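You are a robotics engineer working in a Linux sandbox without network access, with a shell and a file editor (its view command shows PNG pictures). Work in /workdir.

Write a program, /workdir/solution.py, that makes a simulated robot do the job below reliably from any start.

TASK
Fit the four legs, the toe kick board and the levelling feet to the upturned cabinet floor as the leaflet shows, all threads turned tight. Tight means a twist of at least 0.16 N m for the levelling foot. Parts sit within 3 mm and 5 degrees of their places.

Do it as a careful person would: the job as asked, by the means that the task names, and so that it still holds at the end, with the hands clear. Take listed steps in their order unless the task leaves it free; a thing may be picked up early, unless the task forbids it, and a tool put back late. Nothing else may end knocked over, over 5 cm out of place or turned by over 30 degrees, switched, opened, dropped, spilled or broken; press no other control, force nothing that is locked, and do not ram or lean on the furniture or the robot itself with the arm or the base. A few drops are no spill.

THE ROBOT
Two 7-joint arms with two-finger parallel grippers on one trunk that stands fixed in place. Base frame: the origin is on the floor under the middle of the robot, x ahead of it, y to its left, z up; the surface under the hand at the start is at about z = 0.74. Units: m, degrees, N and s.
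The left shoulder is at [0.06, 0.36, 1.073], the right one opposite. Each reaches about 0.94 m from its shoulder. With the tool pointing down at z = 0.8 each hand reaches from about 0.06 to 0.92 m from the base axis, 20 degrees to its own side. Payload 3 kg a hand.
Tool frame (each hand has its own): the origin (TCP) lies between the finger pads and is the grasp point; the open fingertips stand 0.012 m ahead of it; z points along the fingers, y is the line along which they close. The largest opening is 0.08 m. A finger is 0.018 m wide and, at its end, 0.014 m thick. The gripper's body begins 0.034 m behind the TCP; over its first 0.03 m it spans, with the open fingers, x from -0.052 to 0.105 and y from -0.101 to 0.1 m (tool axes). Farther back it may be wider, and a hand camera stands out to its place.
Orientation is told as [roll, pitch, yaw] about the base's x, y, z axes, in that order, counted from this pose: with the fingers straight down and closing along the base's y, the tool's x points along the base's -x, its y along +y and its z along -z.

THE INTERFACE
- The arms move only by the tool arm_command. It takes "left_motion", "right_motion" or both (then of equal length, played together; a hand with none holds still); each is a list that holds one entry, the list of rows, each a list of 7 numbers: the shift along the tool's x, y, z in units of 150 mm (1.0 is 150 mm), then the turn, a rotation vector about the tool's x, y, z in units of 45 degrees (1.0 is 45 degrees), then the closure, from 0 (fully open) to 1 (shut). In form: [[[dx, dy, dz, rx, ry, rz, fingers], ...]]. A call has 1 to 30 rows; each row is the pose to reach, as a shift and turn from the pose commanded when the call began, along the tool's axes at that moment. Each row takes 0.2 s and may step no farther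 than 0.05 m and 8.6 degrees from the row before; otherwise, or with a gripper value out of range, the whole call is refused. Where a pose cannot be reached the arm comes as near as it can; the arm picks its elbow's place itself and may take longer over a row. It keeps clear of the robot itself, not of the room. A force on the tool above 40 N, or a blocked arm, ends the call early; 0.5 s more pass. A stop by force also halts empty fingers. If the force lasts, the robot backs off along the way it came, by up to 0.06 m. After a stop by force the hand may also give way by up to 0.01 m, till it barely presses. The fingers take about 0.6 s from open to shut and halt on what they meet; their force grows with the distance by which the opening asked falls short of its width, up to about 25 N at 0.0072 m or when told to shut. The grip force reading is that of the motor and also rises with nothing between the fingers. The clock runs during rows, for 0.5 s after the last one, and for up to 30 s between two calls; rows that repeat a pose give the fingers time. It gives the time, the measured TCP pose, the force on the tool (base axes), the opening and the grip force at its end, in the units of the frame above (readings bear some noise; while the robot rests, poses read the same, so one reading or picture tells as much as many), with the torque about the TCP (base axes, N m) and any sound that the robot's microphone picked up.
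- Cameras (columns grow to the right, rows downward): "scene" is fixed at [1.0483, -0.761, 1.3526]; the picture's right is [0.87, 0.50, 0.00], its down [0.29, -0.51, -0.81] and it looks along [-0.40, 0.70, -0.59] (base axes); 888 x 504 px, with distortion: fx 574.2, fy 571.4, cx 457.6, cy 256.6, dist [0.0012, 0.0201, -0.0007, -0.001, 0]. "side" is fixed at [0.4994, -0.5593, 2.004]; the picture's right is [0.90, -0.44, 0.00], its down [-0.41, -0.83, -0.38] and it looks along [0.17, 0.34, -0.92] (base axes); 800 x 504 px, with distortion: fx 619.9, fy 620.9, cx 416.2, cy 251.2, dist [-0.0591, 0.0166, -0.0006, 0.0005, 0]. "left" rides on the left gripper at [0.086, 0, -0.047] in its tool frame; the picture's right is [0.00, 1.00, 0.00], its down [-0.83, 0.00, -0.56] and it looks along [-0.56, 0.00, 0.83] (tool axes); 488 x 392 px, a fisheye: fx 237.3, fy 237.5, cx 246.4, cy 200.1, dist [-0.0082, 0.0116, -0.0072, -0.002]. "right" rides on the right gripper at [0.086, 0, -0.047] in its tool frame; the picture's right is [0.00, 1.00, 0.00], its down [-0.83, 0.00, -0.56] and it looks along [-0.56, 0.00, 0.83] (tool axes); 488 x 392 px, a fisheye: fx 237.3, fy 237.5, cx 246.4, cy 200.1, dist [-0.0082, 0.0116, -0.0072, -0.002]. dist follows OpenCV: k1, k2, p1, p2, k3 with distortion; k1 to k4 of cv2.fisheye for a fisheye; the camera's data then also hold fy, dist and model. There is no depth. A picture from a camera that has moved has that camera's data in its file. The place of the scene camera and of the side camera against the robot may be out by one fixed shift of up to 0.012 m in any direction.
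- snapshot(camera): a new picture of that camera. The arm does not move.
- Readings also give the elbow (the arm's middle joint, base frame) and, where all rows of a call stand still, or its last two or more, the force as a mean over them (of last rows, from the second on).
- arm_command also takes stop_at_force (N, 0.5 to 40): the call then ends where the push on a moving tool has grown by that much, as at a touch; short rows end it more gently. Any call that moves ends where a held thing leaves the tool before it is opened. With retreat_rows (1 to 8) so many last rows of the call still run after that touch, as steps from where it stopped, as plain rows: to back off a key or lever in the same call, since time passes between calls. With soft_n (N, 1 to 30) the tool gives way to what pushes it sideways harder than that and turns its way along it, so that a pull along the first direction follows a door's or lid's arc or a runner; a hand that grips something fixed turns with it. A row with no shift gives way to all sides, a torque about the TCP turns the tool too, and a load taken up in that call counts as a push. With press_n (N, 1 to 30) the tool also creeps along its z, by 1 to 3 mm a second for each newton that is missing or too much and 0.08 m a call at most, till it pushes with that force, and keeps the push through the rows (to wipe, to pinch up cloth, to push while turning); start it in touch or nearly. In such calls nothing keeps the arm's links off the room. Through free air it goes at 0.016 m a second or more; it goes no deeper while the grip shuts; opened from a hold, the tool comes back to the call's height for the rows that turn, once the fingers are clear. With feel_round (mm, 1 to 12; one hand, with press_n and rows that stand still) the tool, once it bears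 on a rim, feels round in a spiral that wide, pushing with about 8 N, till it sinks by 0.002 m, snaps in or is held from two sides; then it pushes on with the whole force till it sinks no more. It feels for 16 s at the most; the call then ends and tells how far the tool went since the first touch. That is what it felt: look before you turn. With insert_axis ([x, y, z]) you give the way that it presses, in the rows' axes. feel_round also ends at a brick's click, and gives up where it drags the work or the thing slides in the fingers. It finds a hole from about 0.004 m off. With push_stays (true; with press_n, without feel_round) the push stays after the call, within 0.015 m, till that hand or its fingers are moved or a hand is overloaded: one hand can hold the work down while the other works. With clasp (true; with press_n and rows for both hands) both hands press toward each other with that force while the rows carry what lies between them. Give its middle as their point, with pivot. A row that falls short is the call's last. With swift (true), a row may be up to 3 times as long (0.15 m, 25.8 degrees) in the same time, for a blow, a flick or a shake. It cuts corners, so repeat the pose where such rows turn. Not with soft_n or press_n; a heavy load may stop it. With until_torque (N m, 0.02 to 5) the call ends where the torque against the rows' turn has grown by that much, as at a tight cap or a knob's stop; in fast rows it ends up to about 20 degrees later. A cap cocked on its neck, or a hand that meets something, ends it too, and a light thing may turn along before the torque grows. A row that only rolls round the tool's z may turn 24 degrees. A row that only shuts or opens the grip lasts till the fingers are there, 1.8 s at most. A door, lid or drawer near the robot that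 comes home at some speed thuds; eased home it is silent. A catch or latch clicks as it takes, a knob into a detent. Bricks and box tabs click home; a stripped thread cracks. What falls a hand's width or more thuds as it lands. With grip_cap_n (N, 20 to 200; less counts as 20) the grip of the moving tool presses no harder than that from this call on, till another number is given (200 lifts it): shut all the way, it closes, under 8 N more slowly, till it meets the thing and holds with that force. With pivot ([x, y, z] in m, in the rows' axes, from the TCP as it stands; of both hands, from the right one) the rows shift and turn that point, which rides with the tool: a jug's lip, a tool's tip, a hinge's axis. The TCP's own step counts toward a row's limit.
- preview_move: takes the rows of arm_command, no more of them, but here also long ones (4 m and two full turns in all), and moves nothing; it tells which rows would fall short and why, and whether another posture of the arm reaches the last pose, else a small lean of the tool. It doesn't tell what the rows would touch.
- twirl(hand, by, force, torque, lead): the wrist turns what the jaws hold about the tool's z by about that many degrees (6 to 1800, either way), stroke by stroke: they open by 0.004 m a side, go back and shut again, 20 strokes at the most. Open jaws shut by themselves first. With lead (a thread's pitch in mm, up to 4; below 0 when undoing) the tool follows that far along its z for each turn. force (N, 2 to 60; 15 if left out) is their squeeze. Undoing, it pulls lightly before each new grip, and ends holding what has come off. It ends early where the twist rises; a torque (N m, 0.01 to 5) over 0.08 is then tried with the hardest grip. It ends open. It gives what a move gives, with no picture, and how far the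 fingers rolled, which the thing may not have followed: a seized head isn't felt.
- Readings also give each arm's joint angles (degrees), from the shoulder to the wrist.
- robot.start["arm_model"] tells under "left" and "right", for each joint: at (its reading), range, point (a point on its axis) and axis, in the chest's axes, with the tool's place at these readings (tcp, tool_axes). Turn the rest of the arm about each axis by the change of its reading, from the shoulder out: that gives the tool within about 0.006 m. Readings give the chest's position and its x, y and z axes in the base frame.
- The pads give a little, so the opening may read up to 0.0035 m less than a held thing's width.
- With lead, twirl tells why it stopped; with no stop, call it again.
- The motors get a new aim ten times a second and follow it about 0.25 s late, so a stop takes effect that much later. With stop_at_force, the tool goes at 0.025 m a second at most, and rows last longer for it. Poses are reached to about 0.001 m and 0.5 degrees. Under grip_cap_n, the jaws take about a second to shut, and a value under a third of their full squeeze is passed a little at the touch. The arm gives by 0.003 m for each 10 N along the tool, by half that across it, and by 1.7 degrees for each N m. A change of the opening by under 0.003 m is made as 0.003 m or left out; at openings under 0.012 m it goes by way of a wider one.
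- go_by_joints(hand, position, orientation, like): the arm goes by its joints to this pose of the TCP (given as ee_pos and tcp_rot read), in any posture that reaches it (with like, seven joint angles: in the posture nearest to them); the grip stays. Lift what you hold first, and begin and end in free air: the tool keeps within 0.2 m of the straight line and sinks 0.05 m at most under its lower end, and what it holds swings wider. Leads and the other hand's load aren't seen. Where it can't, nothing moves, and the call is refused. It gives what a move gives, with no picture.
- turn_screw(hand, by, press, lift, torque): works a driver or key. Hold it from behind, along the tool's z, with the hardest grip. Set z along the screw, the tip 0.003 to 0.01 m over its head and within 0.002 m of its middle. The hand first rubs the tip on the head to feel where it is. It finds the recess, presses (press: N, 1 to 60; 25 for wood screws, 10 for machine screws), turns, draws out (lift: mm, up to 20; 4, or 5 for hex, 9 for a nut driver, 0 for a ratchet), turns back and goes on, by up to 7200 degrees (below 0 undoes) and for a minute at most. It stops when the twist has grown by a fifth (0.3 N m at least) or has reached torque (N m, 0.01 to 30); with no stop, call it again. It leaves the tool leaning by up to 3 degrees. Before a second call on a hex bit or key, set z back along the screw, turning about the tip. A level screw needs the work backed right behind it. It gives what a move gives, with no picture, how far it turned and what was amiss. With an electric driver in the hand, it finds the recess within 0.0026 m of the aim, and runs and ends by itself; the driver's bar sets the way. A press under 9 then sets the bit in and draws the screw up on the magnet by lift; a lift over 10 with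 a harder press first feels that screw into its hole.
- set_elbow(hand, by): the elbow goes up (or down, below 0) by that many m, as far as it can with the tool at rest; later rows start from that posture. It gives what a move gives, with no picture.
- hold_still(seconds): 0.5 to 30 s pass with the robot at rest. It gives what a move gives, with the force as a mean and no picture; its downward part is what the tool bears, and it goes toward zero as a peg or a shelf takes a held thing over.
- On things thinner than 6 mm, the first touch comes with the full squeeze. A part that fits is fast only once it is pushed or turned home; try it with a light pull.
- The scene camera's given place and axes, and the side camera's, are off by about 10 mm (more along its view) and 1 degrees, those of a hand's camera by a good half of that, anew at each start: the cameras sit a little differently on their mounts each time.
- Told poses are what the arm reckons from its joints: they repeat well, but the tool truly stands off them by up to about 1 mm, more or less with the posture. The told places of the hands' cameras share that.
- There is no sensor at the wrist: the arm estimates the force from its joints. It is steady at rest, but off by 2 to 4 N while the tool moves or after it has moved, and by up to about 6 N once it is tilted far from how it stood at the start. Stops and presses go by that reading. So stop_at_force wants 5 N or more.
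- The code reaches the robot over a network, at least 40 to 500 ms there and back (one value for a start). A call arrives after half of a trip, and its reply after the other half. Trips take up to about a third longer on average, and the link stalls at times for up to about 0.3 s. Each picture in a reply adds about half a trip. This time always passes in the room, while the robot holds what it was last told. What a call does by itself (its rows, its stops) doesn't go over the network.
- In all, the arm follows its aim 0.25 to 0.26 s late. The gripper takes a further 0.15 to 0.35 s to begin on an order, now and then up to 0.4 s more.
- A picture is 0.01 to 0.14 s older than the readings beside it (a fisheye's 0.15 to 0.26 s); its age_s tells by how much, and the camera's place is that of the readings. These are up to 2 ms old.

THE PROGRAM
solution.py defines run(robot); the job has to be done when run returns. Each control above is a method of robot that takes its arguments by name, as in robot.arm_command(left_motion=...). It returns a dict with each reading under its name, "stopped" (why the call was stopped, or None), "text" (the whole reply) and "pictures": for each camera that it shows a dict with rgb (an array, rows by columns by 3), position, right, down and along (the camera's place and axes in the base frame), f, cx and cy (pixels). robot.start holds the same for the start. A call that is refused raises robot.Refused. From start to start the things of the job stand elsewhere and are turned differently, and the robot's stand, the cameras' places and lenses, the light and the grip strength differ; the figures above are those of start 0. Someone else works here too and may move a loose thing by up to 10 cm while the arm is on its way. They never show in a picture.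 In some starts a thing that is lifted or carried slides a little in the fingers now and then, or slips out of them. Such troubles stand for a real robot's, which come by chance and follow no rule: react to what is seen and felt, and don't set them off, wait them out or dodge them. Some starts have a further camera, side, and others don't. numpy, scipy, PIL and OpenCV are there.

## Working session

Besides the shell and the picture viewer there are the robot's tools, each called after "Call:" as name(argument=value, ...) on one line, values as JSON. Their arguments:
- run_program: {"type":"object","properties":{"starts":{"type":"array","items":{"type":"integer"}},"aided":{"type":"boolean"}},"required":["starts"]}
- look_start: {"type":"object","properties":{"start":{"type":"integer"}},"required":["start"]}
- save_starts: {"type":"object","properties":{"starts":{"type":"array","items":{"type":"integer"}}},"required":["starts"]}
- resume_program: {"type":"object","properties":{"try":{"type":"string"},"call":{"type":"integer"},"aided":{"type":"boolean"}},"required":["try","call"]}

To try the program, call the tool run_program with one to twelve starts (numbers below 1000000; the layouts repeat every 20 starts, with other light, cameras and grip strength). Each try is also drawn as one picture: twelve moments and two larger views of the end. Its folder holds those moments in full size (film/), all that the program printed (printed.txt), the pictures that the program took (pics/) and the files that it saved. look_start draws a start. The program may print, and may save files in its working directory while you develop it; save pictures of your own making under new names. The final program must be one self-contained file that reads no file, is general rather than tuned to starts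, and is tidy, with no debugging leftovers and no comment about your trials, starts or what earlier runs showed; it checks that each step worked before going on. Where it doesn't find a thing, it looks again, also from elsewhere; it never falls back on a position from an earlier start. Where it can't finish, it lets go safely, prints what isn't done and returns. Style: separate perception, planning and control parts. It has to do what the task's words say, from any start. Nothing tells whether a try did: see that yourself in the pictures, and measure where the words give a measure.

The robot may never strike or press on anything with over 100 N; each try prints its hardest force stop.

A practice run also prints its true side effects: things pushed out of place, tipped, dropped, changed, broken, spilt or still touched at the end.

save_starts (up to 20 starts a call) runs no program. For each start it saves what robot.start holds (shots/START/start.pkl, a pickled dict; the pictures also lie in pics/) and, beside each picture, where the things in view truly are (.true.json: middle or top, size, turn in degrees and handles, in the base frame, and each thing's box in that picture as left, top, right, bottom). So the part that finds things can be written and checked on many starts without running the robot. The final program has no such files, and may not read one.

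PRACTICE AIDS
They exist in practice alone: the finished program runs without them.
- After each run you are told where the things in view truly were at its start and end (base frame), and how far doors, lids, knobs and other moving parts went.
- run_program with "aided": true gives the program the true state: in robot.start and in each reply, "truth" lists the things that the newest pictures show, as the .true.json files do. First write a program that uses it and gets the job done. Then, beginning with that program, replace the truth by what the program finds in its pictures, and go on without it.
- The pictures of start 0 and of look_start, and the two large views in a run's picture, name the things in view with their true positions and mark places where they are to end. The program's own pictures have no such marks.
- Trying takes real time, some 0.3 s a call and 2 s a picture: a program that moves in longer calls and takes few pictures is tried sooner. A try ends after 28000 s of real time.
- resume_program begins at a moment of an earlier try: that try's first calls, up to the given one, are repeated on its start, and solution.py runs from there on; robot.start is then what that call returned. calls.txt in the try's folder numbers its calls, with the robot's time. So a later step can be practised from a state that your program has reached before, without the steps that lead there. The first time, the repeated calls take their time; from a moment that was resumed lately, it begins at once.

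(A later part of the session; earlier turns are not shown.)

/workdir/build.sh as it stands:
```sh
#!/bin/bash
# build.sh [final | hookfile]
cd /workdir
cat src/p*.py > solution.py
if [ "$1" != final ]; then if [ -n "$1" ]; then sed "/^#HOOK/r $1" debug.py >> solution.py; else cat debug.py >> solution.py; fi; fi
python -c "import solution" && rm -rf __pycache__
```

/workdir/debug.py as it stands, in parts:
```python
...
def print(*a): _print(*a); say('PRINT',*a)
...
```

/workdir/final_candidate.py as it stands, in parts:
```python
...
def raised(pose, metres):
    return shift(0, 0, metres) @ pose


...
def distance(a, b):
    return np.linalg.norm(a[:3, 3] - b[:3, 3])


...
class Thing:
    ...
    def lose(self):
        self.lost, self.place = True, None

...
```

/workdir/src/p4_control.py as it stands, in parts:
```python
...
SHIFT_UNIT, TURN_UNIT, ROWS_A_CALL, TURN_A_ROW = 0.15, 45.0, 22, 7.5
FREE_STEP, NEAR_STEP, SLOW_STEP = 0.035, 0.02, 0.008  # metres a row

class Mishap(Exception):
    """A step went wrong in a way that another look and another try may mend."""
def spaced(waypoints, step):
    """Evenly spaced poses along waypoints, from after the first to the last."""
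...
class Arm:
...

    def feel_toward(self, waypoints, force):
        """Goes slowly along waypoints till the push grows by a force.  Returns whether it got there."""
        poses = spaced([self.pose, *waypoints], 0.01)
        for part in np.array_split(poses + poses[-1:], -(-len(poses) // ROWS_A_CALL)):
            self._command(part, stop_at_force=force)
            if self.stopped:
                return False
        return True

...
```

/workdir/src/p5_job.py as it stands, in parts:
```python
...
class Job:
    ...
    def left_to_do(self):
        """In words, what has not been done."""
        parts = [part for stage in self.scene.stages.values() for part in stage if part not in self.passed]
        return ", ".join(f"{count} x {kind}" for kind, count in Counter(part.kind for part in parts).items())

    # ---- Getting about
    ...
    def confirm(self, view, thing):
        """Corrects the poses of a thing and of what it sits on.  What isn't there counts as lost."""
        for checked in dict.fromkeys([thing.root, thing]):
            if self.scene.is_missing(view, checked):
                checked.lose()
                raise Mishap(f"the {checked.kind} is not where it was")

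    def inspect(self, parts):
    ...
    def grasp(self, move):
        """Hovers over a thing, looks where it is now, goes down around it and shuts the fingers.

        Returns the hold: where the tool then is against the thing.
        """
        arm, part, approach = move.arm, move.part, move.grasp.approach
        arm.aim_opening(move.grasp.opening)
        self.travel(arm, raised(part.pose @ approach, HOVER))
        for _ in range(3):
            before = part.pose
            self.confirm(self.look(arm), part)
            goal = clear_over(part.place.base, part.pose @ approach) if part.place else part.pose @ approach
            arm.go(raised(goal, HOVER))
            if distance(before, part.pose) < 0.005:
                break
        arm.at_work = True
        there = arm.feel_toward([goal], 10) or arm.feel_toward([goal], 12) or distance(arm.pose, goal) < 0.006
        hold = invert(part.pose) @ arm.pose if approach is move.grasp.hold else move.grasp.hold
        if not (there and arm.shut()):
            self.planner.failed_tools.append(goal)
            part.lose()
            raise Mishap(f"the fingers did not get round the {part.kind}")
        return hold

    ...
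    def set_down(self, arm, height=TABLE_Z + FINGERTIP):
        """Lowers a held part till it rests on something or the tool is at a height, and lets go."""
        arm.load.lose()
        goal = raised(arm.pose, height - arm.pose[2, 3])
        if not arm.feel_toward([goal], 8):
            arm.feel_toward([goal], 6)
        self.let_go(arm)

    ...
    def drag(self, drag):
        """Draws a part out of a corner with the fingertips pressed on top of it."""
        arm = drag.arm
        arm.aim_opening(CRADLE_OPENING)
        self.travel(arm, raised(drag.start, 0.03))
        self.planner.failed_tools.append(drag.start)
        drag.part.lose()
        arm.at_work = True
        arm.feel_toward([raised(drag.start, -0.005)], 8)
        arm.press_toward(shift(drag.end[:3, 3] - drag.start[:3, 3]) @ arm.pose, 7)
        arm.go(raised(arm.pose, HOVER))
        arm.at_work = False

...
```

View /workdir/runs/029_start124/film.png

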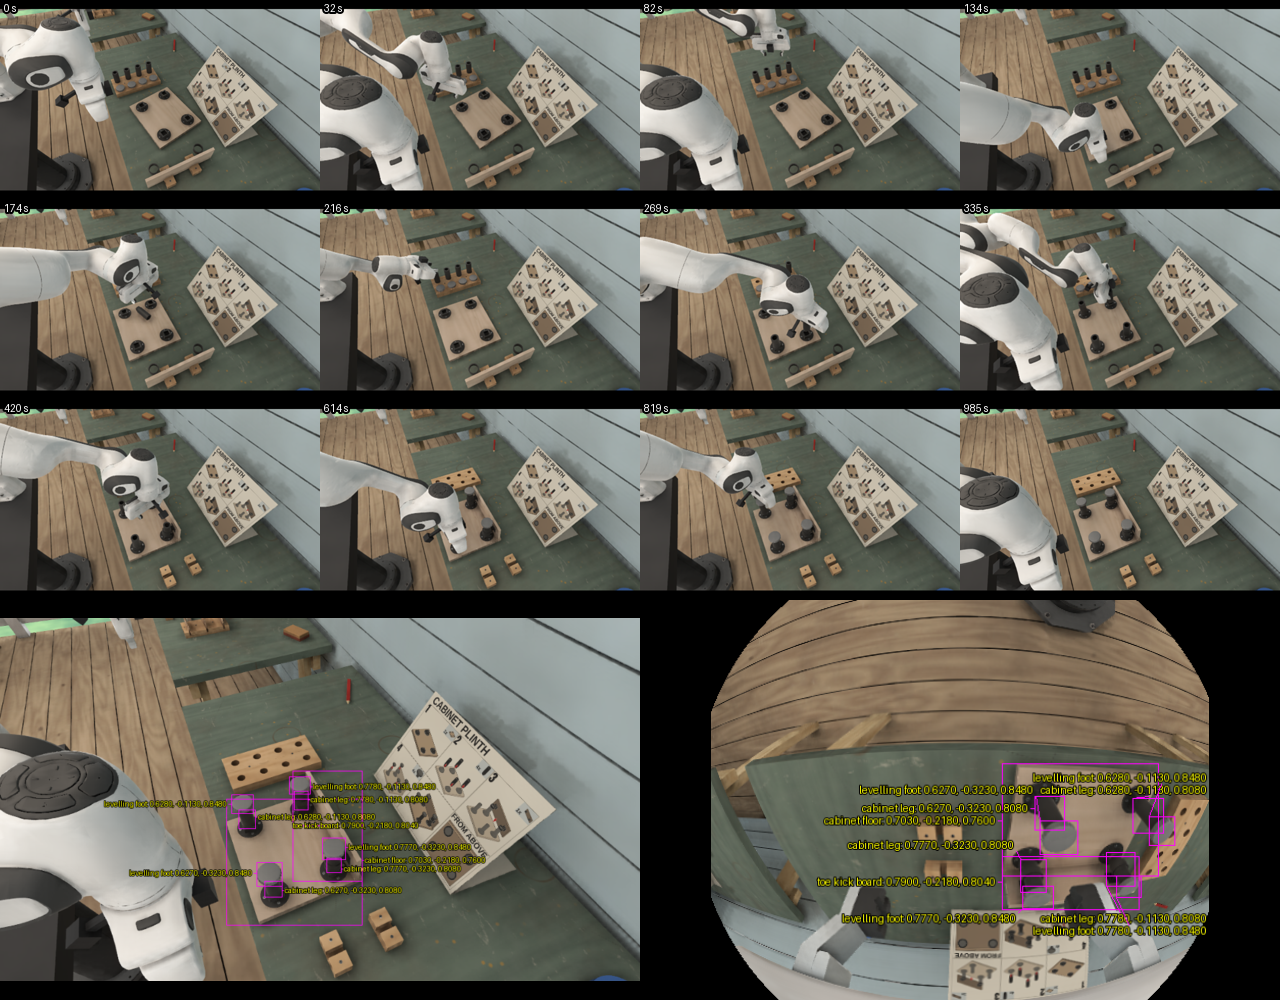

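```bash
cd /workdir && ls runs/029_start124/pics | head -60 | tr '\n' ' '; echo; sed -n 140,420p runs/029_start124/calls.txt | awk '{printf "%s:%s:%s ", $1,$2,substr($4,1,4)}'; echo; cat debug.py
```

```text
000_left.json 000_left.png 000_right.json 000_right.png 000_scene.json 000_scene.png 000_side.json 000_side.png 004_right.json 004_right.png 006_right.json 006_right.png 009_right.json 009_right.png 011_right.json 011_right.png 017_left.json 017_left.png 019_left.json 019_left.png 022_left.json 022_left.png 024_left.json 024_left.png 028_left.json 028_left.png 031_left.json 031_left.png 033_left.json 033_left.png 036_left.json 036_left.png 040_right.json 040_right.png 043_right.json 043_right.png 045_right.json 045_right.png 048_right.json 048_right.png 052_right.json 052_right.png 061_right.json 061_right.png 065_right.json 065_right.png 071_right.json 071_right.png 077_right.json 077_right.png 079_right.json 079_right.png 081_right.json 081_right.png 084_right.json 084_right.png 098_right.json 098_right.png 105_right.json 105_right.png 
140:279.4:arm_ 141:279.5:snap 142:283.7:arm_ 143:283.8:prev 144:288.6:arm_ 145:288.6:snap 146:290.1:arm_ 147:293.1:arm_ 148:294.9:arm_ 149:297.1:arm_ 150:297.2:snap 151:300.6:arm_ 152:303.8:arm_ 153:303.9:snap 154:305.6:arm_ 155:305.6:snap 156:307.1:arm_ 157:308.4:arm_ 158:309.4:arm_ 159:310.6:arm_ 160:310.6:snap 161:311.9:arm_ 162:313.6:arm_ 163:313.7:snap 164:314.0:prev 165:317.6:arm_ 166:317.7:snap 167:319.1:arm_ 168:322.1:arm_ 169:323.8:arm_ 170:326.0:arm_ 171:326.1:snap 172:330.0:arm_ 173:333.4:arm_ 174:333.4:snap 175:335.1:arm_ 176:335.2:snap 177:336.6:arm_ 178:338.0:arm_ 179:338.9:arm_ 180:340.1:arm_ 181:340.2:snap 182:341.9:arm_ 183:343.6:arm_ 184:343.7:snap 185:346.8:arm_ 186:349.8:arm_ 187:354.0:arm_ 188:354.1:snap 189:357.9:arm_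 190:358.0:snap 191:360.5:arm_ 192:360.5:snap 193:365.0:arm_ 194:365.1:snap 195:365.5:prev 196:370.5:arm_ 197:370.6:snap 198:372.1:arm_ 199:375.0:arm_ 200:376.4:arm_ 201:378.6:arm_ 202:378.6:snap 203:383.0:arm_ 204:386.2:arm_ 205:386.2:snap 206:388.0:arm_ 207:388.0:snap 208:389.6:arm_ 209:392.4:arm_ 210:393.5:arm_ 211:394.5:arm_ 212:395.8:arm_ 213:396.8:arm_ 214:396.8:snap 215:398.0:arm_ 216:399.6:arm_ 217:401.4:arm_ 218:401.4:snap 219:405.7:arm_ 220:408.9:arm_ 221:409.0:snap 222:412.8:arm_ 223:412.9:snap 224:415.4:arm_ 225:415.5:snap 226:419.9:arm_ 227:420.0:snap 228:421.2:prev 229:425.4:arm_ 230:425.5:snap 231:426.9:arm_ 232:429.9:arm_ 233:431.8:arm_ 234:434.0:arm_ 235:434.1:snap 236:438.2:arm_ 237:441.8:arm_ 238:441.9:snap 239:443.6:arm_ 240:443.6:snap 241:445.1:arm_ 242:446.3:arm_ 243:447.3:arm_ 244:448.5:arm_ 245:449.5:arm_ 246:449.6:snap 247:451.2:arm_ 248:453.0:arm_ 249:453.1:snap 250:453.8:prev 251:457.8:arm_ 252:457.8:snap 253:459.3:arm_ 254:462.3:arm_ 255:464.1:arm_ 256:466.2:arm_ 257:466.3:snap 258:470.4:arm_ 259:474.0:arm_ 260:474.1:snap 261:475.8:arm_ 262:475.8:snap 263:477.3:arm_ 264:478.4:arm_ 265:479.4:arm_ 266:480.6:arm_ 267:480.6:snap 268:481.9:arm_ 269:483.7:arm_ 270:483.7:snap 271:487.6:arm_ 272:487.7:prev 273:493.0:arm_ 274:493.1:snap 275:494.6:arm_ 276:497.5:arm_ 277:499.2:arm_ 278:501.4:arm_ 279:501.5:snap 280:505.3:arm_ 281:508.1:arm_ 282:508.2:snap 283:509.9:arm_ 284:509.9:snap 285:511.4:arm_ 286:512.5:arm_ 287:513.5:arm_ 288:514.7:arm_ 289:514.8:snap 290:516.0:arm_ 291:517.8:arm_ 292:517.9:snap 293:518.1:prev 294:521.5:arm_ 295:521.6:snap 296:523.1:arm_ 297:526.2:arm_ 298:527.9:arm_ 299:530.1:arm_ 300:530.1:snap 301:534.0:arm_ 302:537.2:arm_ 303:537.3:snap 304:539.0:arm_ 305:539.1:snap 306:540.6:arm_ 307:541.7:arm_ 308:542.6:arm_ 309:543.8:arm_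 310:543.8:snap 311:545.1:arm_ 312:546.9:arm_ 313:546.9:snap 314:550.0:arm_ 315:553.0:arm_ 316:556.0:arm_ 317:556.1:snap 318:557.6:arm_ 319:559.2:arm_ 320:613.5:twir 321:653.4:twir 322:655.2:arm_ 323:655.2:snap 324:658.4:arm_ 325:658.4:snap 326:660.1:arm_ 327:661.7:arm_ 328:716.8:twir 329:756.4:twir 330:758.2:arm_ 331:758.2:snap 332:761.6:arm_ 333:761.6:snap 334:763.1:arm_ 335:764.8:arm_ 336:819.0:twir 337:858.7:twir 338:860.5:arm_ 339:860.6:snap 340:863.7:arm_ 341:863.8:snap 342:865.3:arm_ 343:866.8:arm_ 344:921.3:twir 345:961.0:twir 346:962.7:arm_ 347:962.8:snap 348:966.3:arm_ 349:969.3:arm_ 350:969.4:snap 351:973.2:arm_ 352:973.3:snap 353:975.7:arm_ 354:975.8:snap 355:980.2:arm_ 356:980.3:snap 357:985.3:arm_ 


# ======== development harness (not part of the final file)
import pickle as _pk, time as _time, traceback as _tb
np.set_printoptions(precision=1,suppress=True,linewidth=200)
_LOG=[]; _T=[0,None]; _JOB=[None]; _run=run
_OUT=open('out.txt','w'); _print=print
def say(*a): _print(f'{_T[0]:6.1f}',*a,file=_OUT,flush=True)
def print(*a): _print(*a); say('PRINT',*a)
_CEN={'floor':(0,0,.002),'leg':(0,0,.028),'foot':(0,0,-.0053),'board':(0,-.028,0)}
def err(th):
    if th.pose is None: return 'none'
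    c=transform(th.pose,_CEN.get(th.kind,(0,0,0))); T=[t for t in _T[1] or [] if th.kind in t['name']]
    if not T: return f'{c*1e3} y{yaw_of(th.pose):.1f} t{tilt_of(th.pose):.1f}'
    t=min(T,key=lambda t:np.linalg.norm(c-t['centre']))
    return f"{c*1e3} err{(c-t['centre'])*1e3} y{yaw_of(th.pose):.1f}/{t['yaw']:.0f} t{tilt_of(th.pose):.1f}/{t['tilt']}"
class _R:
    def __init__(s,r): s.r=r; s.start=r.start; s.Refused=r.Refused; s.n=0
    def __getattr__(s,n):
        def f(**k):
            r=getattr(s.r,n)(**k); s.n+=1
            if 't' in r: _T[0]=r['t']
            if n=='snapshot': _T[1]=r.get('truth'); s.pic=r['pictures'][k['camera']]
            ex=[x[:150] for x in r['text'].split('\n') if not x.startswith(('t:','left_','right_','chest','left joints','right joints','every row'))] if n!='snapshot' else []
            opt={a:b for a,b in k.items() if 'motion' not in a and a not in('camera','insert_axis')}
            h='left' if 'left_motion' in k or k.get('hand')=='left' else 'right'
            if ex or opt: say('   ',s.n,n,opt,r.get(h+'_ee_pos'),'F',r.get(h+'_ft_force'),'w',r.get(h+'_gripper_width'),[e.replace('the force on the tool changed by as much as was asked','FORCE')[:120 if 'FORCE' in e or 'as much' not in e else 38] for e in ex])
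            return r
        return f
def _wrap(cls,name,after=None,before=None):
    f=getattr(cls,name)
    def g(*a,**k):
        if before: before(*a,**k)
        r=f(*a,**k)
        if after: after(r,*a,**k)
        return r
    setattr(cls,name,g)
_fit=fit; _Q=[]
def fit(*a,**k):
    r=_fit(*a,**k); _Q.append(r); return r
def _q():
    s=f'q{max(_Q,default=-1):.2f}/{len(_Q)}'; _Q.clear(); return s
def _look(v,arm):
    sc=_JOB[0].scene
    _LOG.append(dict(tag=str(len(_LOG)),h=arm.name,pic=arm.robot.pic,truth=_T[1],p=arm.pose[:3,3],R=arm.pose[:3,:3],w=arm.opening,t=_T[0],n=arm.robot.n,cam=arm.camera.pose,mount=arm.camera.mount,
        poses=[t.pose for t in sc.things],lost=[t.lost for t in sc.things],load=sc.things.index(arm.load) if arm.load else None))
_wrap(Arm,'look',_look)
_wrap(Job,'__init__',lambda r,j,*a:_JOB.__setitem__(0,j))
_wrap(Scene,'refit',lambda r,s,v,th,*a:say(f'  v{len(_LOG)-1} refit',th.kind,r,_q(),err(th)))
_wrap(Scene,'refit_held',lambda r,s,v,p:say(f'  v{len(_LOG)-1} held',p.kind,r,_q(),err(p),'in tool',transform(invert(v.gripper.pose),p.pose[:3,3])*1e3))
_wrap(Scene,'refit_spigot',lambda r,s,v,p:say('  spigot',_q(),err(p)))
_wrap(Scene,'search',lambda r,s,v,p,g=(),camera=None:say(f'  v{len(_LOG)-1} search',p.kind,r,_q(),err(p),camera.pose[:3,3]*1e3 if camera else ''))
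def _mv(j,m):
    a=m.part.pose@m.grasp.approach; b=m.place.pose(m.yaw)@m.grasp.hold
    say(f'MOVE call {m.arm.robot.n}',m.part.kind,m.arm.name,f'cost {m.cost:.2f}',a[:3,3]*1e3,f'tilt {angle_between(a[:3,2],-Z):.0f} roll {m.arm.reach.roll(a):.0f} ->',b[:3,3]*1e3,f'tilt {angle_between(b[:3,2],-Z):.0f} roll {m.arm.reach.roll(b):.0f}',m.place.base.kind if m.place.base else 'table')
_wrap(Job,'grasp',before=_mv); _wrap(Job,'tighten',before=lambda j,f:say('TIGHTEN')); _wrap(Job,'inspect',before=lambda j,f:say('INSPECT')); _wrap(Job,'find',before=lambda j,f:say('FIND',f.kind))
_wrap(Job,'drag',before=lambda j,d:say(f'MOVE call {d.arm.robot.n} DRAG',d.part.kind,d.arm.name,d.start[:3,3]*1e3,d.end[:3,3]*1e3)); _wrap(Job,'lay_down',before=lambda j,m:say('MOVE LAY',m.end[:3,3]*1e3,f'tilt {tilt_of(m.place.pose()):.0f}'))
_wrap(Scene,'misfit',lambda r,s,p:say('     misfit',round(r,2),(p.pose[:3,3]-s.true_seat(p)[:3,3])*1e3))
#HOOK
def run(robot):
    t=_time.process_time()
    try: _run(_R(robot))
    except Exception: say(_tb.format_exc()); raise
    finally:
        say('END cpu',round(_time.process_time()-t)); _pk.dump(_LOG,open('log.pkl','wb'))
```

```bash
cd /workdir && cat > solution.py <<'EOF'
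def run(robot):
    s = robot.start
    print(s.get("t"), s.get("stopped"), s.get("right_ee_pos"), s.get("right_tcp_rot"), s.get("right_ft_force"), s.get("right_gripper_width"))
    print([l[:200] for l in s.get("text", "").split("\n") if not l.startswith(("left_", "right_", "chest"))])
EOF
```

```text
(no output)
```

Call:
resume_program(try="029_start124", call=81)

```text
start 124: the program ran to its end; ended at 191 s after 0 calls; force stops 1, the hardest at 40 N; side effects: cl floor is still touched; picture: runs/032_start124/film.png
truly, at the start (base frame, m): cabinet floor middle [0.819, -0.199, 0.76], turned -79.0 degrees; cabinet leg middle [0.655, 0.135, 0.798], turned -90.0 degrees; cabinet leg middle [0.725, 0.135, 0.798], turned -90.0 degrees; cabinet leg middle [0.795, 0.135, 0.798], turned -90.0 degrees; cabinet leg middle [0.865, 0.135, 0.798], turned -90.0 degrees; toe kick board middle [0.76, -0.473, 0.794], turned 180.0 degrees; levelling foot middle [0.655, 0.065, 0.765], turned -90.0 degrees; levelling foot middle [0.725, 0.065, 0.765], turned -90.0 degrees; levelling foot middle [0.795, 0.065, 0.765], turned -90.0 degrees; levelling foot middle [0.865, 0.065, 0.765], turned -90.0 degrees
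truly, at the end (base frame, m): cabinet floor middle [0.702, -0.218, 0.76], turned -90.0 degrees; cabinet leg middle [0.715, -0.159, 0.775], turned 22.0 degrees; cabinet leg middle [0.725, 0.135, 0.798], turned -90.0 degrees; cabinet leg middle [0.795, 0.135, 0.798], turned -90.0 degrees; cabinet leg middle [0.865, 0.135, 0.798], turned -90.0 degrees; toe kick board middle [0.76, -0.473, 0.794], turned 180.0 degrees; levelling foot middle [0.655, 0.065, 0.765], turned -90.0 degrees; levelling foot middle [0.725, 0.065, 0.765], turned -90.0 degrees; levelling foot middle [0.795, 0.065, 0.765], turned -90.0 degrees; levelling foot middle [0.865, 0.065, 0.765], turned -90.0 degrees; leaflet middle [1.114, -0.288, 0.873], turned -94.0 degrees
191.3 stopped in row 7 (right hand): the force on the tool passed its limit at 40 N (the readings are from after the stop); the commanded pose is now the measured one [0.7281, -0.1936, 0.7836] [19.8, 28.4, -57.6] [-2.4, -1.8, 0.9] 0.0456
['t: 191.3', "right joints allow a turn about the tool's z of: [90.0, -300.0]", 'stops so far: 1, the hardest at 40 N', 'stopped in row 7 (right hand): the force on the tool passed its limit at 40 N (the readings are from after the stop); the commanded pose is now the measured one']
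```

Call:
resume_program(try="029_start124", call=82)

```text
start 124: the program ran to its end; ended at 192 s after 0 calls; force stops 1, the hardest at 40 N; side effects: cl floor is still touched; picture: runs/033_start124/film.png
truly, at the start (base frame, m): cabinet floor middle [0.819, -0.199, 0.76], turned -79.0 degrees; cabinet leg middle [0.655, 0.135, 0.798], turned -90.0 degrees; cabinet leg middle [0.725, 0.135, 0.798], turned -90.0 degrees; cabinet leg middle [0.795, 0.135, 0.798], turned -90.0 degrees; cabinet leg middle [0.865, 0.135, 0.798], turned -90.0 degrees; toe kick board middle [0.76, -0.473, 0.794], turned 180.0 degrees; levelling foot middle [0.655, 0.065, 0.765], turned -90.0 degrees; levelling foot middle [0.725, 0.065, 0.765], turned -90.0 degrees; levelling foot middle [0.795, 0.065, 0.765], turned -90.0 degrees; levelling foot middle [0.865, 0.065, 0.765], turned -90.0 degrees
truly, at the end (base frame, m): cabinet floor middle [0.702, -0.218, 0.76], turned -90.0 degrees; cabinet leg middle [0.713, -0.16, 0.775], turned 22.0 degrees; cabinet leg middle [0.725, 0.135, 0.798], turned -90.0 degrees; cabinet leg middle [0.795, 0.135, 0.798], turned -90.0 degrees; cabinet leg middle [0.865, 0.135, 0.798], turned -90.0 degrees; toe kick board middle [0.76, -0.473, 0.794], turned 180.0 degrees; levelling foot middle [0.655, 0.065, 0.765], turned -90.0 degrees; levelling foot middle [0.725, 0.065, 0.765], turned -90.0 degrees; levelling foot middle [0.795, 0.065, 0.765], turned -90.0 degrees; levelling foot middle [0.865, 0.065, 0.765], turned -90.0 degrees; leaflet middle [1.114, -0.288, 0.873], turned -94.0 degrees
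192.3 None [0.7281, -0.194, 0.7835] [19.7, 28.5, -57.7] [-2.9, 0.4, 1.9] 0.0454
['t: 192.3', "right joints allow a turn about the tool's z of: [90.0, -300.0]", 'stops so far: 1, the hardest at 40 N']
```

```bash
cd /workdir && cp final_candidate.py solution.py && md5sum solution.py
```

```text
6d23898d5b30884cb94c0b476d6b8979  solution.py
```

```bash
cd /workdir && cat src/p1_model.py
```

```text
"""Fits four legs, the toe kick board and four levelling feet to an upturned cabinet floor.

The file has five parts: the shapes of the things, perception (hand cameras), planning (grasps
and paths), control (the arms) and the job itself.  Units are metres, degrees and newtons; a
pose is a 4 x 4 matrix in the base frame.
"""
import itertools
from collections import Counter, deque, namedtuple

import cv2
import numpy as np
from scipy.ndimage import maximum_filter1d
from scipy.optimize import linear_sum_assignment
from scipy.spatial.transform import Rotation

# =============================================================================================
# Geometry and the shapes of the things
# =============================================================================================

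X, Y, Z = np.eye(3)


def unit(v):
    return v / np.maximum(np.linalg.norm(v, axis=-1, keepdims=True), 1e-12)


def wrap(degrees, period=360.0):
    return (degrees + period / 2) % period - period / 2


def angle_between(a, b):
    return np.degrees(np.arccos(np.clip(np.sum(unit(a) * unit(b), axis=-1), -1, 1)))


def turn(axis, degrees):
    """The pose that turns about an axis through the origin."""
    pose = np.eye(4)
    pose[:3, :3] = Rotation.from_rotvec(np.radians(degrees) * unit(np.asarray(axis, float))).as_matrix()
    return pose


def shift(*vector):
    pose = np.eye(4)
    pose[:3, 3] = np.ravel(vector)
    return pose


def upright(position, yaw=0.0):
    return shift(position) @ turn(Z, yaw)


def raised(pose, metres):
    return shift(0, 0, metres) @ pose


def yaw_of(pose):
    return np.degrees(np.arctan2(pose[1, 0] - pose[0, 1], pose[0, 0] + pose[1, 1]))


def tilt_of(pose):
    return angle_between(pose[:3, 2], Z)


def transform(pose, points):
    return np.asarray(points) @ pose[:3, :3].T + pose[:3, 3]


def invert(pose):
    inverse = np.eye(4)
    inverse[:3, :3] = pose[:3, :3].T
    inverse[:3, 3] = -pose[:3, :3].T @ pose[:3, 3]
    return inverse


def distance(a, b):
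    return np.linalg.norm(a[:3, 3] - b[:3, 3])


def rotation_between(a, b):
    """The turn from pose a to pose b, as a rotation vector in degrees along a's axes."""
    return Rotation.from_matrix(a[:3, :3].T @ b[:3, :3]).as_rotvec(degrees=True)


# A solid is a box or an upright cylinder in its thing's frame.
Solid = namedtuple("Solid", "round centre half colour")


def box(colour, x, y, z):
    low, high = np.sort([x, y, z], axis=1).T
    return Solid(False, (low + high) / 2, (high - low) / 2, colour)


def cylinder(colour, radius, z, at=(0.0, 0.0)):
    return Solid(True, np.array([*at, np.mean(z)]), np.array([radius, radius, (z[1] - z[0]) / 2]), colour)


def span(middle, width):
    return middle - width / 2, middle + width / 2


TABLE_Z = 0.74
FLOOR_THICKNESS, SOCKET_HEIGHT, SOCKET_WIDTH = 0.018, 0.022, 0.036
SOCKETS = [(0.105, 0.075), (-0.105, 0.075), (0.105, -0.075), (-0.105, -0.075)]
LEG_RADIUS, LEG_HEIGHT, SPIGOT_LENGTH = 0.0169, 0.073, 0.017
FOOT_RADIUS, FOOT_THICKNESS, STUD_RADIUS, STUD_LENGTH = 0.025, 0.013, 0.0103, 0.024
THREAD_LENGTH, THREAD_PITCH = 0.012, 0.004
BOARD_HEIGHT = 0.092
RING_OFFSET, RING_RADIUS, RING_Z = 0.040, 0.0214, (-0.006, 0.010)
RACK_HEIGHT, HOLDER_HEIGHT, HOLDER_SEAT = 0.030, 0.032, 0.008
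RACK_HOLES = list(itertools.product((-0.105, -0.035, 0.035, 0.105), (-0.035, 0.035)))
SKIN = 0.0002

# Origins: the floor's and the rack's at the middle of the top face, a leg's at its shoulder,
# a foot's under its disc, the board's in the middle of its plate, the holder's on the table.
# An opening is a dark skin on the face that it is in.
SHAPES = {
    "floor": [box("wood", span(0, 0.3034), span(0, 0.259), (-FLOOR_THICKNESS, 0))] + [
        solid for x, y in SOCKETS for solid in (
            cylinder("black", 0.034, (0, 0.0033), (x, y)),
            box("black", span(x, SOCKET_WIDTH), span(y, SOCKET_WIDTH), (0, 0.0205)),
            box("hollow", span(x, 0.0227), span(y, 0.0227), span(0.0205, SKIN)))],
    "rack": [box("oak", span(0, 0.28), span(0, 0.14), (-RACK_HEIGHT, 0))] + [
        cylinder("hole", 0.012, span(0, SKIN), at) for at in RACK_HOLES],
    "holder": [box("oak", span(x, 0.04), (0.007 * side, 0.0395 * side), (0, HOLDER_HEIGHT))
               for x in (-0.06, 0.06) for side in (-1, 1)],
    "leg": [cylinder("black", LEG_RADIUS, (0, LEG_HEIGHT)),
            box("black", span(0, 0.0208), span(0, 0.0208), (-SPIGOT_LENGTH, 0)),
            cylinder("hollow", 0.0109, span(LEG_HEIGHT, SKIN))],
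    "foot": [cylinder("grey", FOOT_RADIUS, (0.0013, FOOT_THICKNESS)),
             cylinder("grey", STUD_RADIUS, (-0.0215, 0.0013))],
    "board": [box("wood", span(0, 0.3037), span(0, 0.0117), span(0, 0.0914))] + [
        solid for x in (-0.105, 0.105) for solid in (
            cylinder("black", RING_RADIUS, RING_Z, (x, -RING_OFFSET)),
            box("black", span(x, 0.017), (-0.021, -0.006), RING_Z),
            box("black", span(x, 0.039), (-0.009, -0.006), span(np.mean(RING_Z), 0.029)))],
}
# Swung out about its upper edge, the board gets its lower edge past the flanges of the sockets.
BOARD_VEER = shift(0, 0, BOARD_HEIGHT / 2) @ turn(X, 1.5) @ shift(0, 0, -BOARD_HEIGHT / 2)
STANDING_HEIGHT = {"floor": TABLE_Z + FLOOR_THICKNESS, "rack": TABLE_Z + RACK_HEIGHT, "holder": TABLE_Z}

FULL_OPENING, FINGERTIP = 0.08, 0.012
TOOL_DOWN = turn(Y, 180)


def finger_solids(opening):
    """The fingers in the tool frame."""
    return [solid for side in (-1, 1) for solid in (
        box("gripper", span(0, 0.018), (side * opening / 2, side * (opening / 2 + 0.014)), (-0.012, FINGERTIP)),
        box("gripper", span(0, 0.022), (side * (opening / 2 + 0.002), side * (opening / 2 + 0.026)),
            (-0.036, -0.008)))]


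HAND_SOLIDS = [box("gripper", span(0, 0.04), span(0, 0.204), (-0.06, -0.034)),
               box("gripper", span(0, 0.064), span(0, 0.204), (-0.11, -0.055)),
               box("gripper", (0.03, 0.105), span(0, 0.05), (-0.09, -0.034)),
               cylinder("gripper", 0.052, (-0.26, -0.06))]


class Thing:
    """A rigid thing, the pose that it is believed to have and the place that it sits in.

    A thing that is lost keeps the pose that it had last, if any.
    """

    def __init__(self, kind, pose=None, solids=None, place=None):
        self.kind, self.pose, self.solids, self.place = kind, pose, solids or SHAPES[kind], place
        self.lost = pose is None

    def at(self, pose, place=None):
        return Thing(self.kind, pose, self.solids, place)

    def lose(self):
        self.lost, self.place = True, None

    @property
    def root(self):
        """The thing on the table that this one sits on, directly or not; else itself."""
        return self.place.base.root if self.place and self.place.base else self


class Place:
    """A seat for a part on some thing (None: the table).

    The part fits it at each of the yaws, and sinks by the depth from the first touch to the seat.
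    The veer is a small change of its pose on the last of that way.
    """

    def __init__(self, base, offset, yaws=(0,), depth=0.0, veer=np.eye(4)):
        self.base, self.offset, self.yaws, self.depth, self.veer = base, offset, yaws, depth, veer

    def pose(self, yaw=0.0):
        return (self.base.pose if self.base else np.eye(4)) @ self.offset @ turn(Z, yaw)


def signed_distance(solid, points):
    """The distance from points, given in its thing's frame, to a solid; below 0 inside."""
    local = points - solid.centre
    if solid.round:
        gap = np.stack([np.hypot(local[..., 0], local[..., 1]) - solid.half[0],
                        np.abs(local[..., 2]) - solid.half[2]], axis=-1)
    else:
        gap = np.abs(local) - solid.half
    return np.linalg.norm(np.maximum(gap, 0), axis=-1) + np.minimum(gap.max(axis=-1), 0)


def surface_points(solids, spacing):
    """Points spread over the surfaces of some solids."""
    points = []
    for solid in solids:
        steps = [np.linspace(-1, 1, max(2, int(np.ceil(2 * h / spacing)) + 1)) for h in solid.half]
        grid = np.array(list(itertools.product(*steps)))
        grid = grid[np.abs(grid).max(axis=1) == 1]
        if solid.round:
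            grid[:, :2] = unit(grid[:, :2]) * np.abs(grid[:, :2]).max(axis=1, keepdims=True)
        points.append(solid.centre + grid * solid.half)
    return np.vstack(points)


SURFACES = {kind: surface_points([solid for solid in solids if solid.half.min() > SKIN], 0.008)
            for kind, solids in SHAPES.items()}


def gap_to(things, points):
    """The distance from the nearest of some points to the table or to one of the things."""
    return min([points[:, 2].min() - TABLE_Z] + [signed_distance(solid, transform(invert(thing.pose), points)).min()
                                                 for thing in things for solid in thing.solids])
```

```bash
cd /workdir && grep -n "^class \|    def " src/p2_perception.py | sed -n 1,100p; sed -n '/^class Scene/,$p' src/p2_perception.py
```

```text
36:class HandCamera:
39:    def __init__(self, picture, tool):
50:    def _bend(self, angle):
53:    def _rays(self, pixels):
59:    def project(self, points):
65:class View:
68:    def __init__(self, camera, picture, opening):
79:    def _table_colour(self, log_rgb):
87:    def pose(self):
90:    def project(self, points):
93:    def sample(self, image, pixels):
100:    def likeness(self, name):
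110:    def expected(self, things):
160:    def line(middle, axis, outward):
245:    def as_lit(colours, samples):
340:    def mount_twists(pose):
396:class Evidence:
402:    def __init__(self, view, known, name, area=None):
411:    def at(self, points):
425:    def merit(turns, positions):
473:    def attempt(pose):
495:class Scene:
498:    def __init__(self):
519:    def lost(self):
522:    def known(self, *but):
525:    def free(self, places):
530:    def free_places(self, kind):
533:    def loose(self, kind):
537:    def open_goals(self, kind):
542:    def removable(self):
549:    def riders(self, base):
554:    def move(self, thing, pose):
560:    def true_seat(self, part):
566:    def misfit(self, part):
574:    def refit(self, views, thing, least=SEEN):
582:    def is_missing(self, view, thing):
588:    def refit_held(self, view, part):
592:        def attempt(pose, freedom=1.0, windows=CLOSE_WINDOWS):
609:    def refit_way_up(self, view, board):
617:    def refit_spigot(self, views, leg, least=SEEN):
621:        def attempt(spin):
630:    def solids_on(self, thing):
637:    def search(self, views, thing, guesses=(), camera=None):
654:    def take_stock(self, views, parts):
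662:    def note_place(self, part):
675:    def bareness(self, views):
680:    def table_area(self):
687:    def is_over_table(self, points):
691:    def room_for(self, part):
class Scene:
    """The things on the table, kept up to date from the views."""

    def __init__(self):
        self.floor, self.rack, self.holder, self.board = map(Thing, ("floor", "rack", "holder", "board"))
        self.legs = [Thing("leg") for _ in SOCKETS]
        self.feet = [Thing("foot") for _ in SOCKETS]
        self.things = [self.floor, self.rack, self.holder, self.board] + self.legs + self.feet
        self.stages = {"leg": self.legs, "board": [self.board], "foot": self.feet}
        self.stands = {
            "leg": [Place(self.rack, shift(x, y, 0), QUARTER_TURNS, SPIGOT_LENGTH) for x, y in RACK_HOLES if y > 0],
            "foot": [Place(self.rack, shift(x, y, 0), ANY_TURN, STUD_LENGTH) for x, y in RACK_HOLES if y < 0],
            "board": [Place(self.holder, shift(0, 0, HOLDER_SEAT + BOARD_HEIGHT / 2), (0, 180),
                            HOLDER_HEIGHT - HOLDER_SEAT)]}
        self.goals = {
            "leg": [Place(self.floor, shift(x, y, SOCKET_HEIGHT), QUARTER_TURNS, SPIGOT_LENGTH) for x, y in SOCKETS],
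            "foot": [Place(leg, shift(0, 0, LEG_HEIGHT + THREAD_LENGTH), ANY_TURN, STUD_LENGTH - THREAD_LENGTH)
                     for leg in self.legs],
            "board": [Place(self.floor, shift(0, SOCKETS[0][1] + RING_OFFSET, BOARD_HEIGHT / 2), (0,),
                            SOCKET_HEIGHT + LEG_HEIGHT - BOARD_HEIGHT / 2 - RING_Z[0], BOARD_VEER)]}
        self.views = deque(maxlen=16)
        self.area = np.zeros(table_points(CELL).shape[:2], np.uint8)

    @property
    def lost(self):
        return [thing for thing in self.things if thing.lost]

    def known(self, *but):
        return [thing for thing in self.things if not thing.lost and thing not in but]

    def free(self, places):
        """Those of the places that are empty and can be used."""
        return [place for place in places if all(thing.place is not place for thing in self.things)
                and not place.base.lost and (place.base.kind != "leg" or place.base.root is self.floor)]

    def free_places(self, kind):
        return self.free(self.goals.get(kind, []) + self.stands.get(kind, []))

    def loose(self, kind):
        """The parts of a kind that are not in the work."""
        return [part for part in self.stages[kind] if part.place not in self.goals[kind]]

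    def open_goals(self, kind):
        """The free places in the work for a kind of part, once the parts that come before it are in."""
        earlier = itertools.takewhile(lambda other: other != kind, self.stages)
        return [] if any(map(self.loose, earlier)) else self.free(self.goals[kind])

    def removable(self):
        """The parts in the work that no other part keeps there."""
        fitted = [part for kind, parts in self.stages.items() for part in parts if part.place in self.goals[kind]]
        ringed = [leg for leg in self.legs if self.board in fitted and leg.place in self.goals["leg"][:2]]
        kept = ringed + [self.board] * any(map(self.riders, ringed))
        return [part for part in fitted if part not in kept and not self.riders(part)]

    def riders(self, base):
        """All that sits on a thing, and on that."""
        direct = [thing for thing in self.known() if thing.place and thing.place.base is base]
        return direct + [rider for thing in direct for rider in self.riders(thing)]

    def move(self, thing, pose):
        """Notes a new pose for a thing; what sits on it goes along."""
        for rider in self.riders(thing):
            rider.pose = pose @ invert(thing.pose) @ rider.pose
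        thing.pose, thing.lost = pose, False

    def true_seat(self, part):
        """The pose that a part has in its place in the finished work, but for its turn about its axis."""
        if part.kind == "foot":
            return raised(self.true_seat(part.place.base), LEG_HEIGHT)
        return part.place.pose()

    def misfit(self, part):
        """How far a part sits off its place, as a share of what is allowed.

        Sockets and rings leave hardly any play sideways: what goes wrong shows as height or tilt.
        """
        off = part.pose[:3, 3] - self.true_seat(part)[:3, 3]
        return max(np.hypot(off[0], off[1]) / 0.006, off[2] / 0.0025, tilt_of(part.pose) / 5)

    def refit(self, views, thing, least=SEEN):
        """Corrects the pose of a thing that is about as believed.  Returns whether it showed."""
        trial = thing.at(standing(thing.kind, thing.pose) if thing.kind in STANDING_HEIGHT else thing.pose, thing.place)
        shown = fit(views, self.known(thing), trial, leeway(trial), WINDOWS) >= least
        if shown:
            self.move(thing, trial.pose)
        return shown

    def is_missing(self, view, thing):
        """Whether a thing should show in a view and neither it nor a part on it does.  Corrects what shows."""
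        if self.refit([view], thing) or len(visible_edges(view, thing, self.known(thing)).points) < FEW_EDGES:
            return False
        return not any(self.refit([view], rider, CLEARLY_SEEN) for rider in self.riders(thing))

    def refit_held(self, view, part):
        """Finds how a part lies in the fingers, where it may have slid.  Returns whether it showed."""
        tool, known = view.gripper.pose, self.known(part)

        def attempt(pose, freedom=1.0, windows=CLOSE_WINDOWS):
            trial = part.at(pose)
            twists = play_in_fingers(tool)
            if part.kind == "leg":
                twists.append(swing(pose[:3, 2], pose[:3, 3], 4))
            return fit([view], known, trial, freedom * np.array(twists), windows), trial.pose

        unmoved = attempt(part.pose, 0.05, CLOSE_WINDOWS[-2:])
        results = [(unmoved[0] + 0.15, unmoved[1]), attempt(part.pose)]
        if max(quality for quality, _ in results) < CLEARLY_SEEN:
            results += [attempt(shift(0, 0, -slid) @ tool @ turn(Y, tipped) @ invert(tool) @ part.pose)
                        for slid in np.arange(0, 0.04, 0.004) for tipped in (0, -10, 10)]
        quality, pose = max(results, key=lambda result: result[0])
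        if quality >= SEEN:
            part.pose = pose
        return quality >= SEEN

    def refit_way_up(self, view, board):
        """Finds which way up the held board is: its rings sit a little off its middle."""
        trials = [board.at(board.pose @ turn(Y, over)) for over in (0, 180)]
        twists = play_in_fingers(view.gripper.pose)
        kept, turned = (fit([view], self.known(board), trial, twists, CLOSE_WINDOWS + (2, 2)) for trial in trials)
        if turned > kept + 0.04:
            board.pose = trials[1].pose

    def refit_spigot(self, views, leg, least=SEEN):
        """Finds which way the square spigot of a leg is turned."""
        known = self.known(leg) + [Thing("leg", leg.pose, leg.solids[:1])]

        def attempt(spin):
            trial = Thing("leg", leg.pose @ turn(Z, spin), leg.solids[1:2])
            twists = [swing(leg.pose[:3, 2], leg.pose[:3, 3], 8)] + freedoms(leg.pose, [0.0003] * 3, [0] * 3)
            return fit(views, known, trial, twists, WINDOWS[1:]), rotation_between(leg.pose, trial.pose)[2]

        quality, spin = max(map(attempt, range(-45, 45, 10)))
        if quality >= least:
            leg.pose = leg.pose @ turn(Z, spin if abs(spin) > SPIN_DOUBT else spin / 3)

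    def solids_on(self, thing):
        """The solids of the parts on a thing, in its frame.  A rack that is yet to be seen counts as full."""
        parts = [(rider.kind, invert(thing.pose) @ rider.pose) for rider in self.riders(thing)]
        if thing is self.rack and self.legs[0].pose is None:
            parts = [(kind, place.offset) for kind in ("leg", "foot") for place in self.stands[kind]]
        return [solid._replace(centre=transform(pose, solid.centre)) for kind, pose in parts for solid in SHAPES[kind]]

    def search(self, views, thing, guesses=(), camera=None):
        """Searches the whole table for a thing.  Returns whether it was found."""
        known = self.known(thing, *self.riders(thing))
        trial = Thing(thing.kind, None, thing.solids + self.solids_on(thing))
        poses = likely_poses(trial, views, known, self.table_area(), 4)
        poses += [other for pose in poses for other in turned_over(thing, pose)]
        if best_fit(trial, poses + list(guesses), views, known, camera) < FOUND:
            return False
        if thing is self.floor:
            facing = -90 if thing.pose is None else yaw_of(thing.pose)
            if abs(wrap(yaw_of(trial.pose) - facing)) > 90:
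                trial.pose = trial.pose @ turn(Z, 180)
        self.move(thing, trial.pose)
        if thing.kind == "leg":
            self.refit_spigot(views, thing)
        return True

    def take_stock(self, views, parts):
        """Notes which of the parts stand in their stands."""
        for part, place in zip(parts, self.stands[parts[0].kind]):
            part.pose, part.place, part.lost = place.pose(), place, False
        for part in parts:
            if not self.refit(views, part):
                part.lose()

    def note_place(self, part):
        """Notes which place a part sits in, if any."""
        for place in self.free_places(part.kind):
            for yaw in place.yaws:
                seat = place.pose(yaw)
                askew = (np.linalg.norm(rotation_between(seat, part.pose)) if part.kind == "board"
                         else angle_between(seat[:3, 2], part.pose[:3, 2]))
                off = transform(invert(seat), part.pose[:3, 3])
                sunk = THREAD_LENGTH if place.base.kind == "leg" else 0
                if np.hypot(off[0], off[1]) < 0.004 and -sunk - 0.004 < off[2] < 0.004 and askew < 6:
                    part.pose, part.place = raised(seat, np.clip(off[2], -sunk, 0)), place
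                    return

    def bareness(self, views):
        """For each cell of the table, how much some views speak for (above 0) or against a bare top."""
        values = np.array([Evidence(view, self.known(), "table").at(table_points(CELL)) for view in views])
        return (values + np.minimum(values, 0)).sum(axis=0)

    def table_area(self):
        """Which cells of the grid belong to the table top, as far as it has been seen."""
        bare = cv2.erode(np.uint8(self.bareness(self.views) > 0.9), np.ones((5, 5)))
        if bare.any():
            self.area = cv2.fillConvexPoly(self.area, cv2.convexHull(cv2.findNonZero(bare | self.area)), 1)
        return cv2.dilate(self.area, np.ones((3, 3))) > 0

    def is_over_table(self, points):
        """Whether points lie well inside the edges of the table top."""
        return value_under(cv2.erode(self.area, np.ones((11, 11)), borderValue=0), points).all()

    def room_for(self, part):
        """For each cell of the table, how far it is from the edge and from any other thing, known or not."""
        strange = cv2.morphologyEx(np.uint8(self.bareness(list(self.views)[-4:]) < -3), cv2.MORPH_OPEN, np.ones((5, 5)))
        free = np.uint8(self.area > strange)
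        for thing in self.known(part):
            cells = (transform(thing.pose, SURFACES[thing.kind]) - SEARCH_CORNER)[:, 1::-1] / CELL
            cv2.fillConvexPoly(free, cv2.convexHull(np.int32(cells)), 0)
        return CELL * cv2.distanceTransform(np.pad(free, 1), cv2.DIST_L2, 3)[1:-1, 1:-1]
```

```bash
cd /workdir && rm -rf src_bak4 && cp -r src src_bak4 && python - <<'EOF'
def sub(path, old, new):
    s = open(path).read()
    assert s.count(old) == 1, (path, old, s.count(old))
    open(path, "w").write(s.replace(old, new))

c, j = "src/p4_control.py", "src/p5_job.py"
sub(c, "FREE_STEP, NEAR_STEP, SLOW_STEP = 0.035, 0.02, 0.008  # metres a row",
       "FREE_STEP, NEAR_STEP, FEELING_STEP, SLOW_STEP, CREEPING_STEP = 0.035, 0.02, 0.01, 0.008, 0.002  # metres a row")
sub(c, "def feel_toward(self, waypoints, force):", "def feel_toward(self, waypoints, force, step=FEELING_STEP):")
sub(c, "poses = spaced([self.pose, *waypoints], 0.01)", "poses = spaced([self.pose, *waypoints], step)")
sub(j, """        there = arm.feel_toward([goal], 10) or arm.feel_toward([goal], 12) or distance(arm.pose, goal) < 0.006
""", """        step = FEELING_STEP if part.place or part is self.scene.floor else CREEPING_STEP
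        there = any(arm.feel_toward([goal], force, step) for force in (10, 12)) or distance(arm.pose, goal) < 0.006
""")
sub(j, """        if not arm.feel_toward([goal], 8):
            arm.feel_toward([goal], 6)
""", """        if not arm.feel_toward([goal], 8, CREEPING_STEP):
            arm.feel_toward([goal], 6, CREEPING_STEP)
""")
sub(j, "arm.feel_toward([raised(drag.start, -0.005)], 8)", "arm.feel_toward([raised(drag.start, -0.005)], 8, CREEPING_STEP)")
sub(j, """                checked.lose()
                raise Mishap(f"the {checked.kind} is not where it was")
""", """                place = checked.place
                checked.lose()
                if place and place.base:
                    self.confirm(view, place.base)
                raise Mishap(f"the {checked.kind} is not where it was")
""")
sub(j, """        parts = [part for stage in self.scene.stages.values() for part in stage if part not in self.passed]
        return ", ".join(f"{count} x {kind}" for kind, count in Counter(part.kind for part in parts).items())
""", """        counts = Counter(part.kind for parts in self.scene.stages.values() for part in parts
                         if part.lost or part not in self.passed)
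        return ", ".join(f"{count} x {kind}" for kind, count in counts.items())
""")
EOF
grep -n "HOVER" src/p3_planning.py | head -3; cat h_drop.py; cat brief.sh; awk 'length > 120' src/*.py
```

```text
8:MOST_TILT, MOST_ROLL, LEAST_SPARE, HOVER = 66, 148, 0.004, 0.055
108:        return all(self.admit(reach, raised(tool, rise), opening) for rise in np.linspace(0, HOVER, 5))
import random as _rnd
_RNG=_rnd.Random(); _DROPS={'leg':1,'board':1,'foot':2}; _DONE=set(); _follow=Arm.follow
def _inject(arm,stretches):
    part=arm.load
    if part and part not in _DONE and len(stretches)==3 and (_DONE.add(part) or _RNG.random()<_DROPS[part.kind]/(1+sum(p not in _DONE for p in _JOB[0].scene.stages[part.kind]))):
        _DROPS[part.kind]-=1
        poses=[arm.pose]
        for w,st in stretches: poses+=spaced([poses[-1],*w],st)
        poses=poses[1:]; k=_RNG.randint(1,len(poses)-1); rows=(poses+poses[-1:]*3)[:k+2]
        while len(rows)>28: arm._command(rows[:10]); rows=rows[10:]
        m=arm._motion(rows)
        for r in m[arm.name+'_motion'][0][-3:]: r[6]=max(0,1-(arm.opening+.012)/.08)
        arm.load=None; arm._read(arm.robot.arm_command(**m)); arm.closure=r[6]
        part.pose=arm.pose@invert(arm.hold); part.lose(); say('INJECT',part.kind,k,len(poses),arm.pose[:3,3]*1e3)
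        raise Mishap('injected drop')
    _follow(arm,stretches)
Arm.follow=_inject
def _nt(j,f): j.tight.add(f); j.passed.add(f)
Job.tighten=_nt
#!/bin/bash
# brief.sh run  : key lines of a run's log
grep -E "MOVE|INJECT|PRINT|search|False|END|Error|misfit|PASS|WIPE" runs/$1/out.txt | tail -n +${2:-5} | sed 's/  */ /g; s/\[ /[/g; s/Trying again: //' | grep -v "injected drop" | cut -c1-${3:-150}
```

```bash
cd /workdir && ./build.sh h_drop.py && echo built
```

```text
built
```

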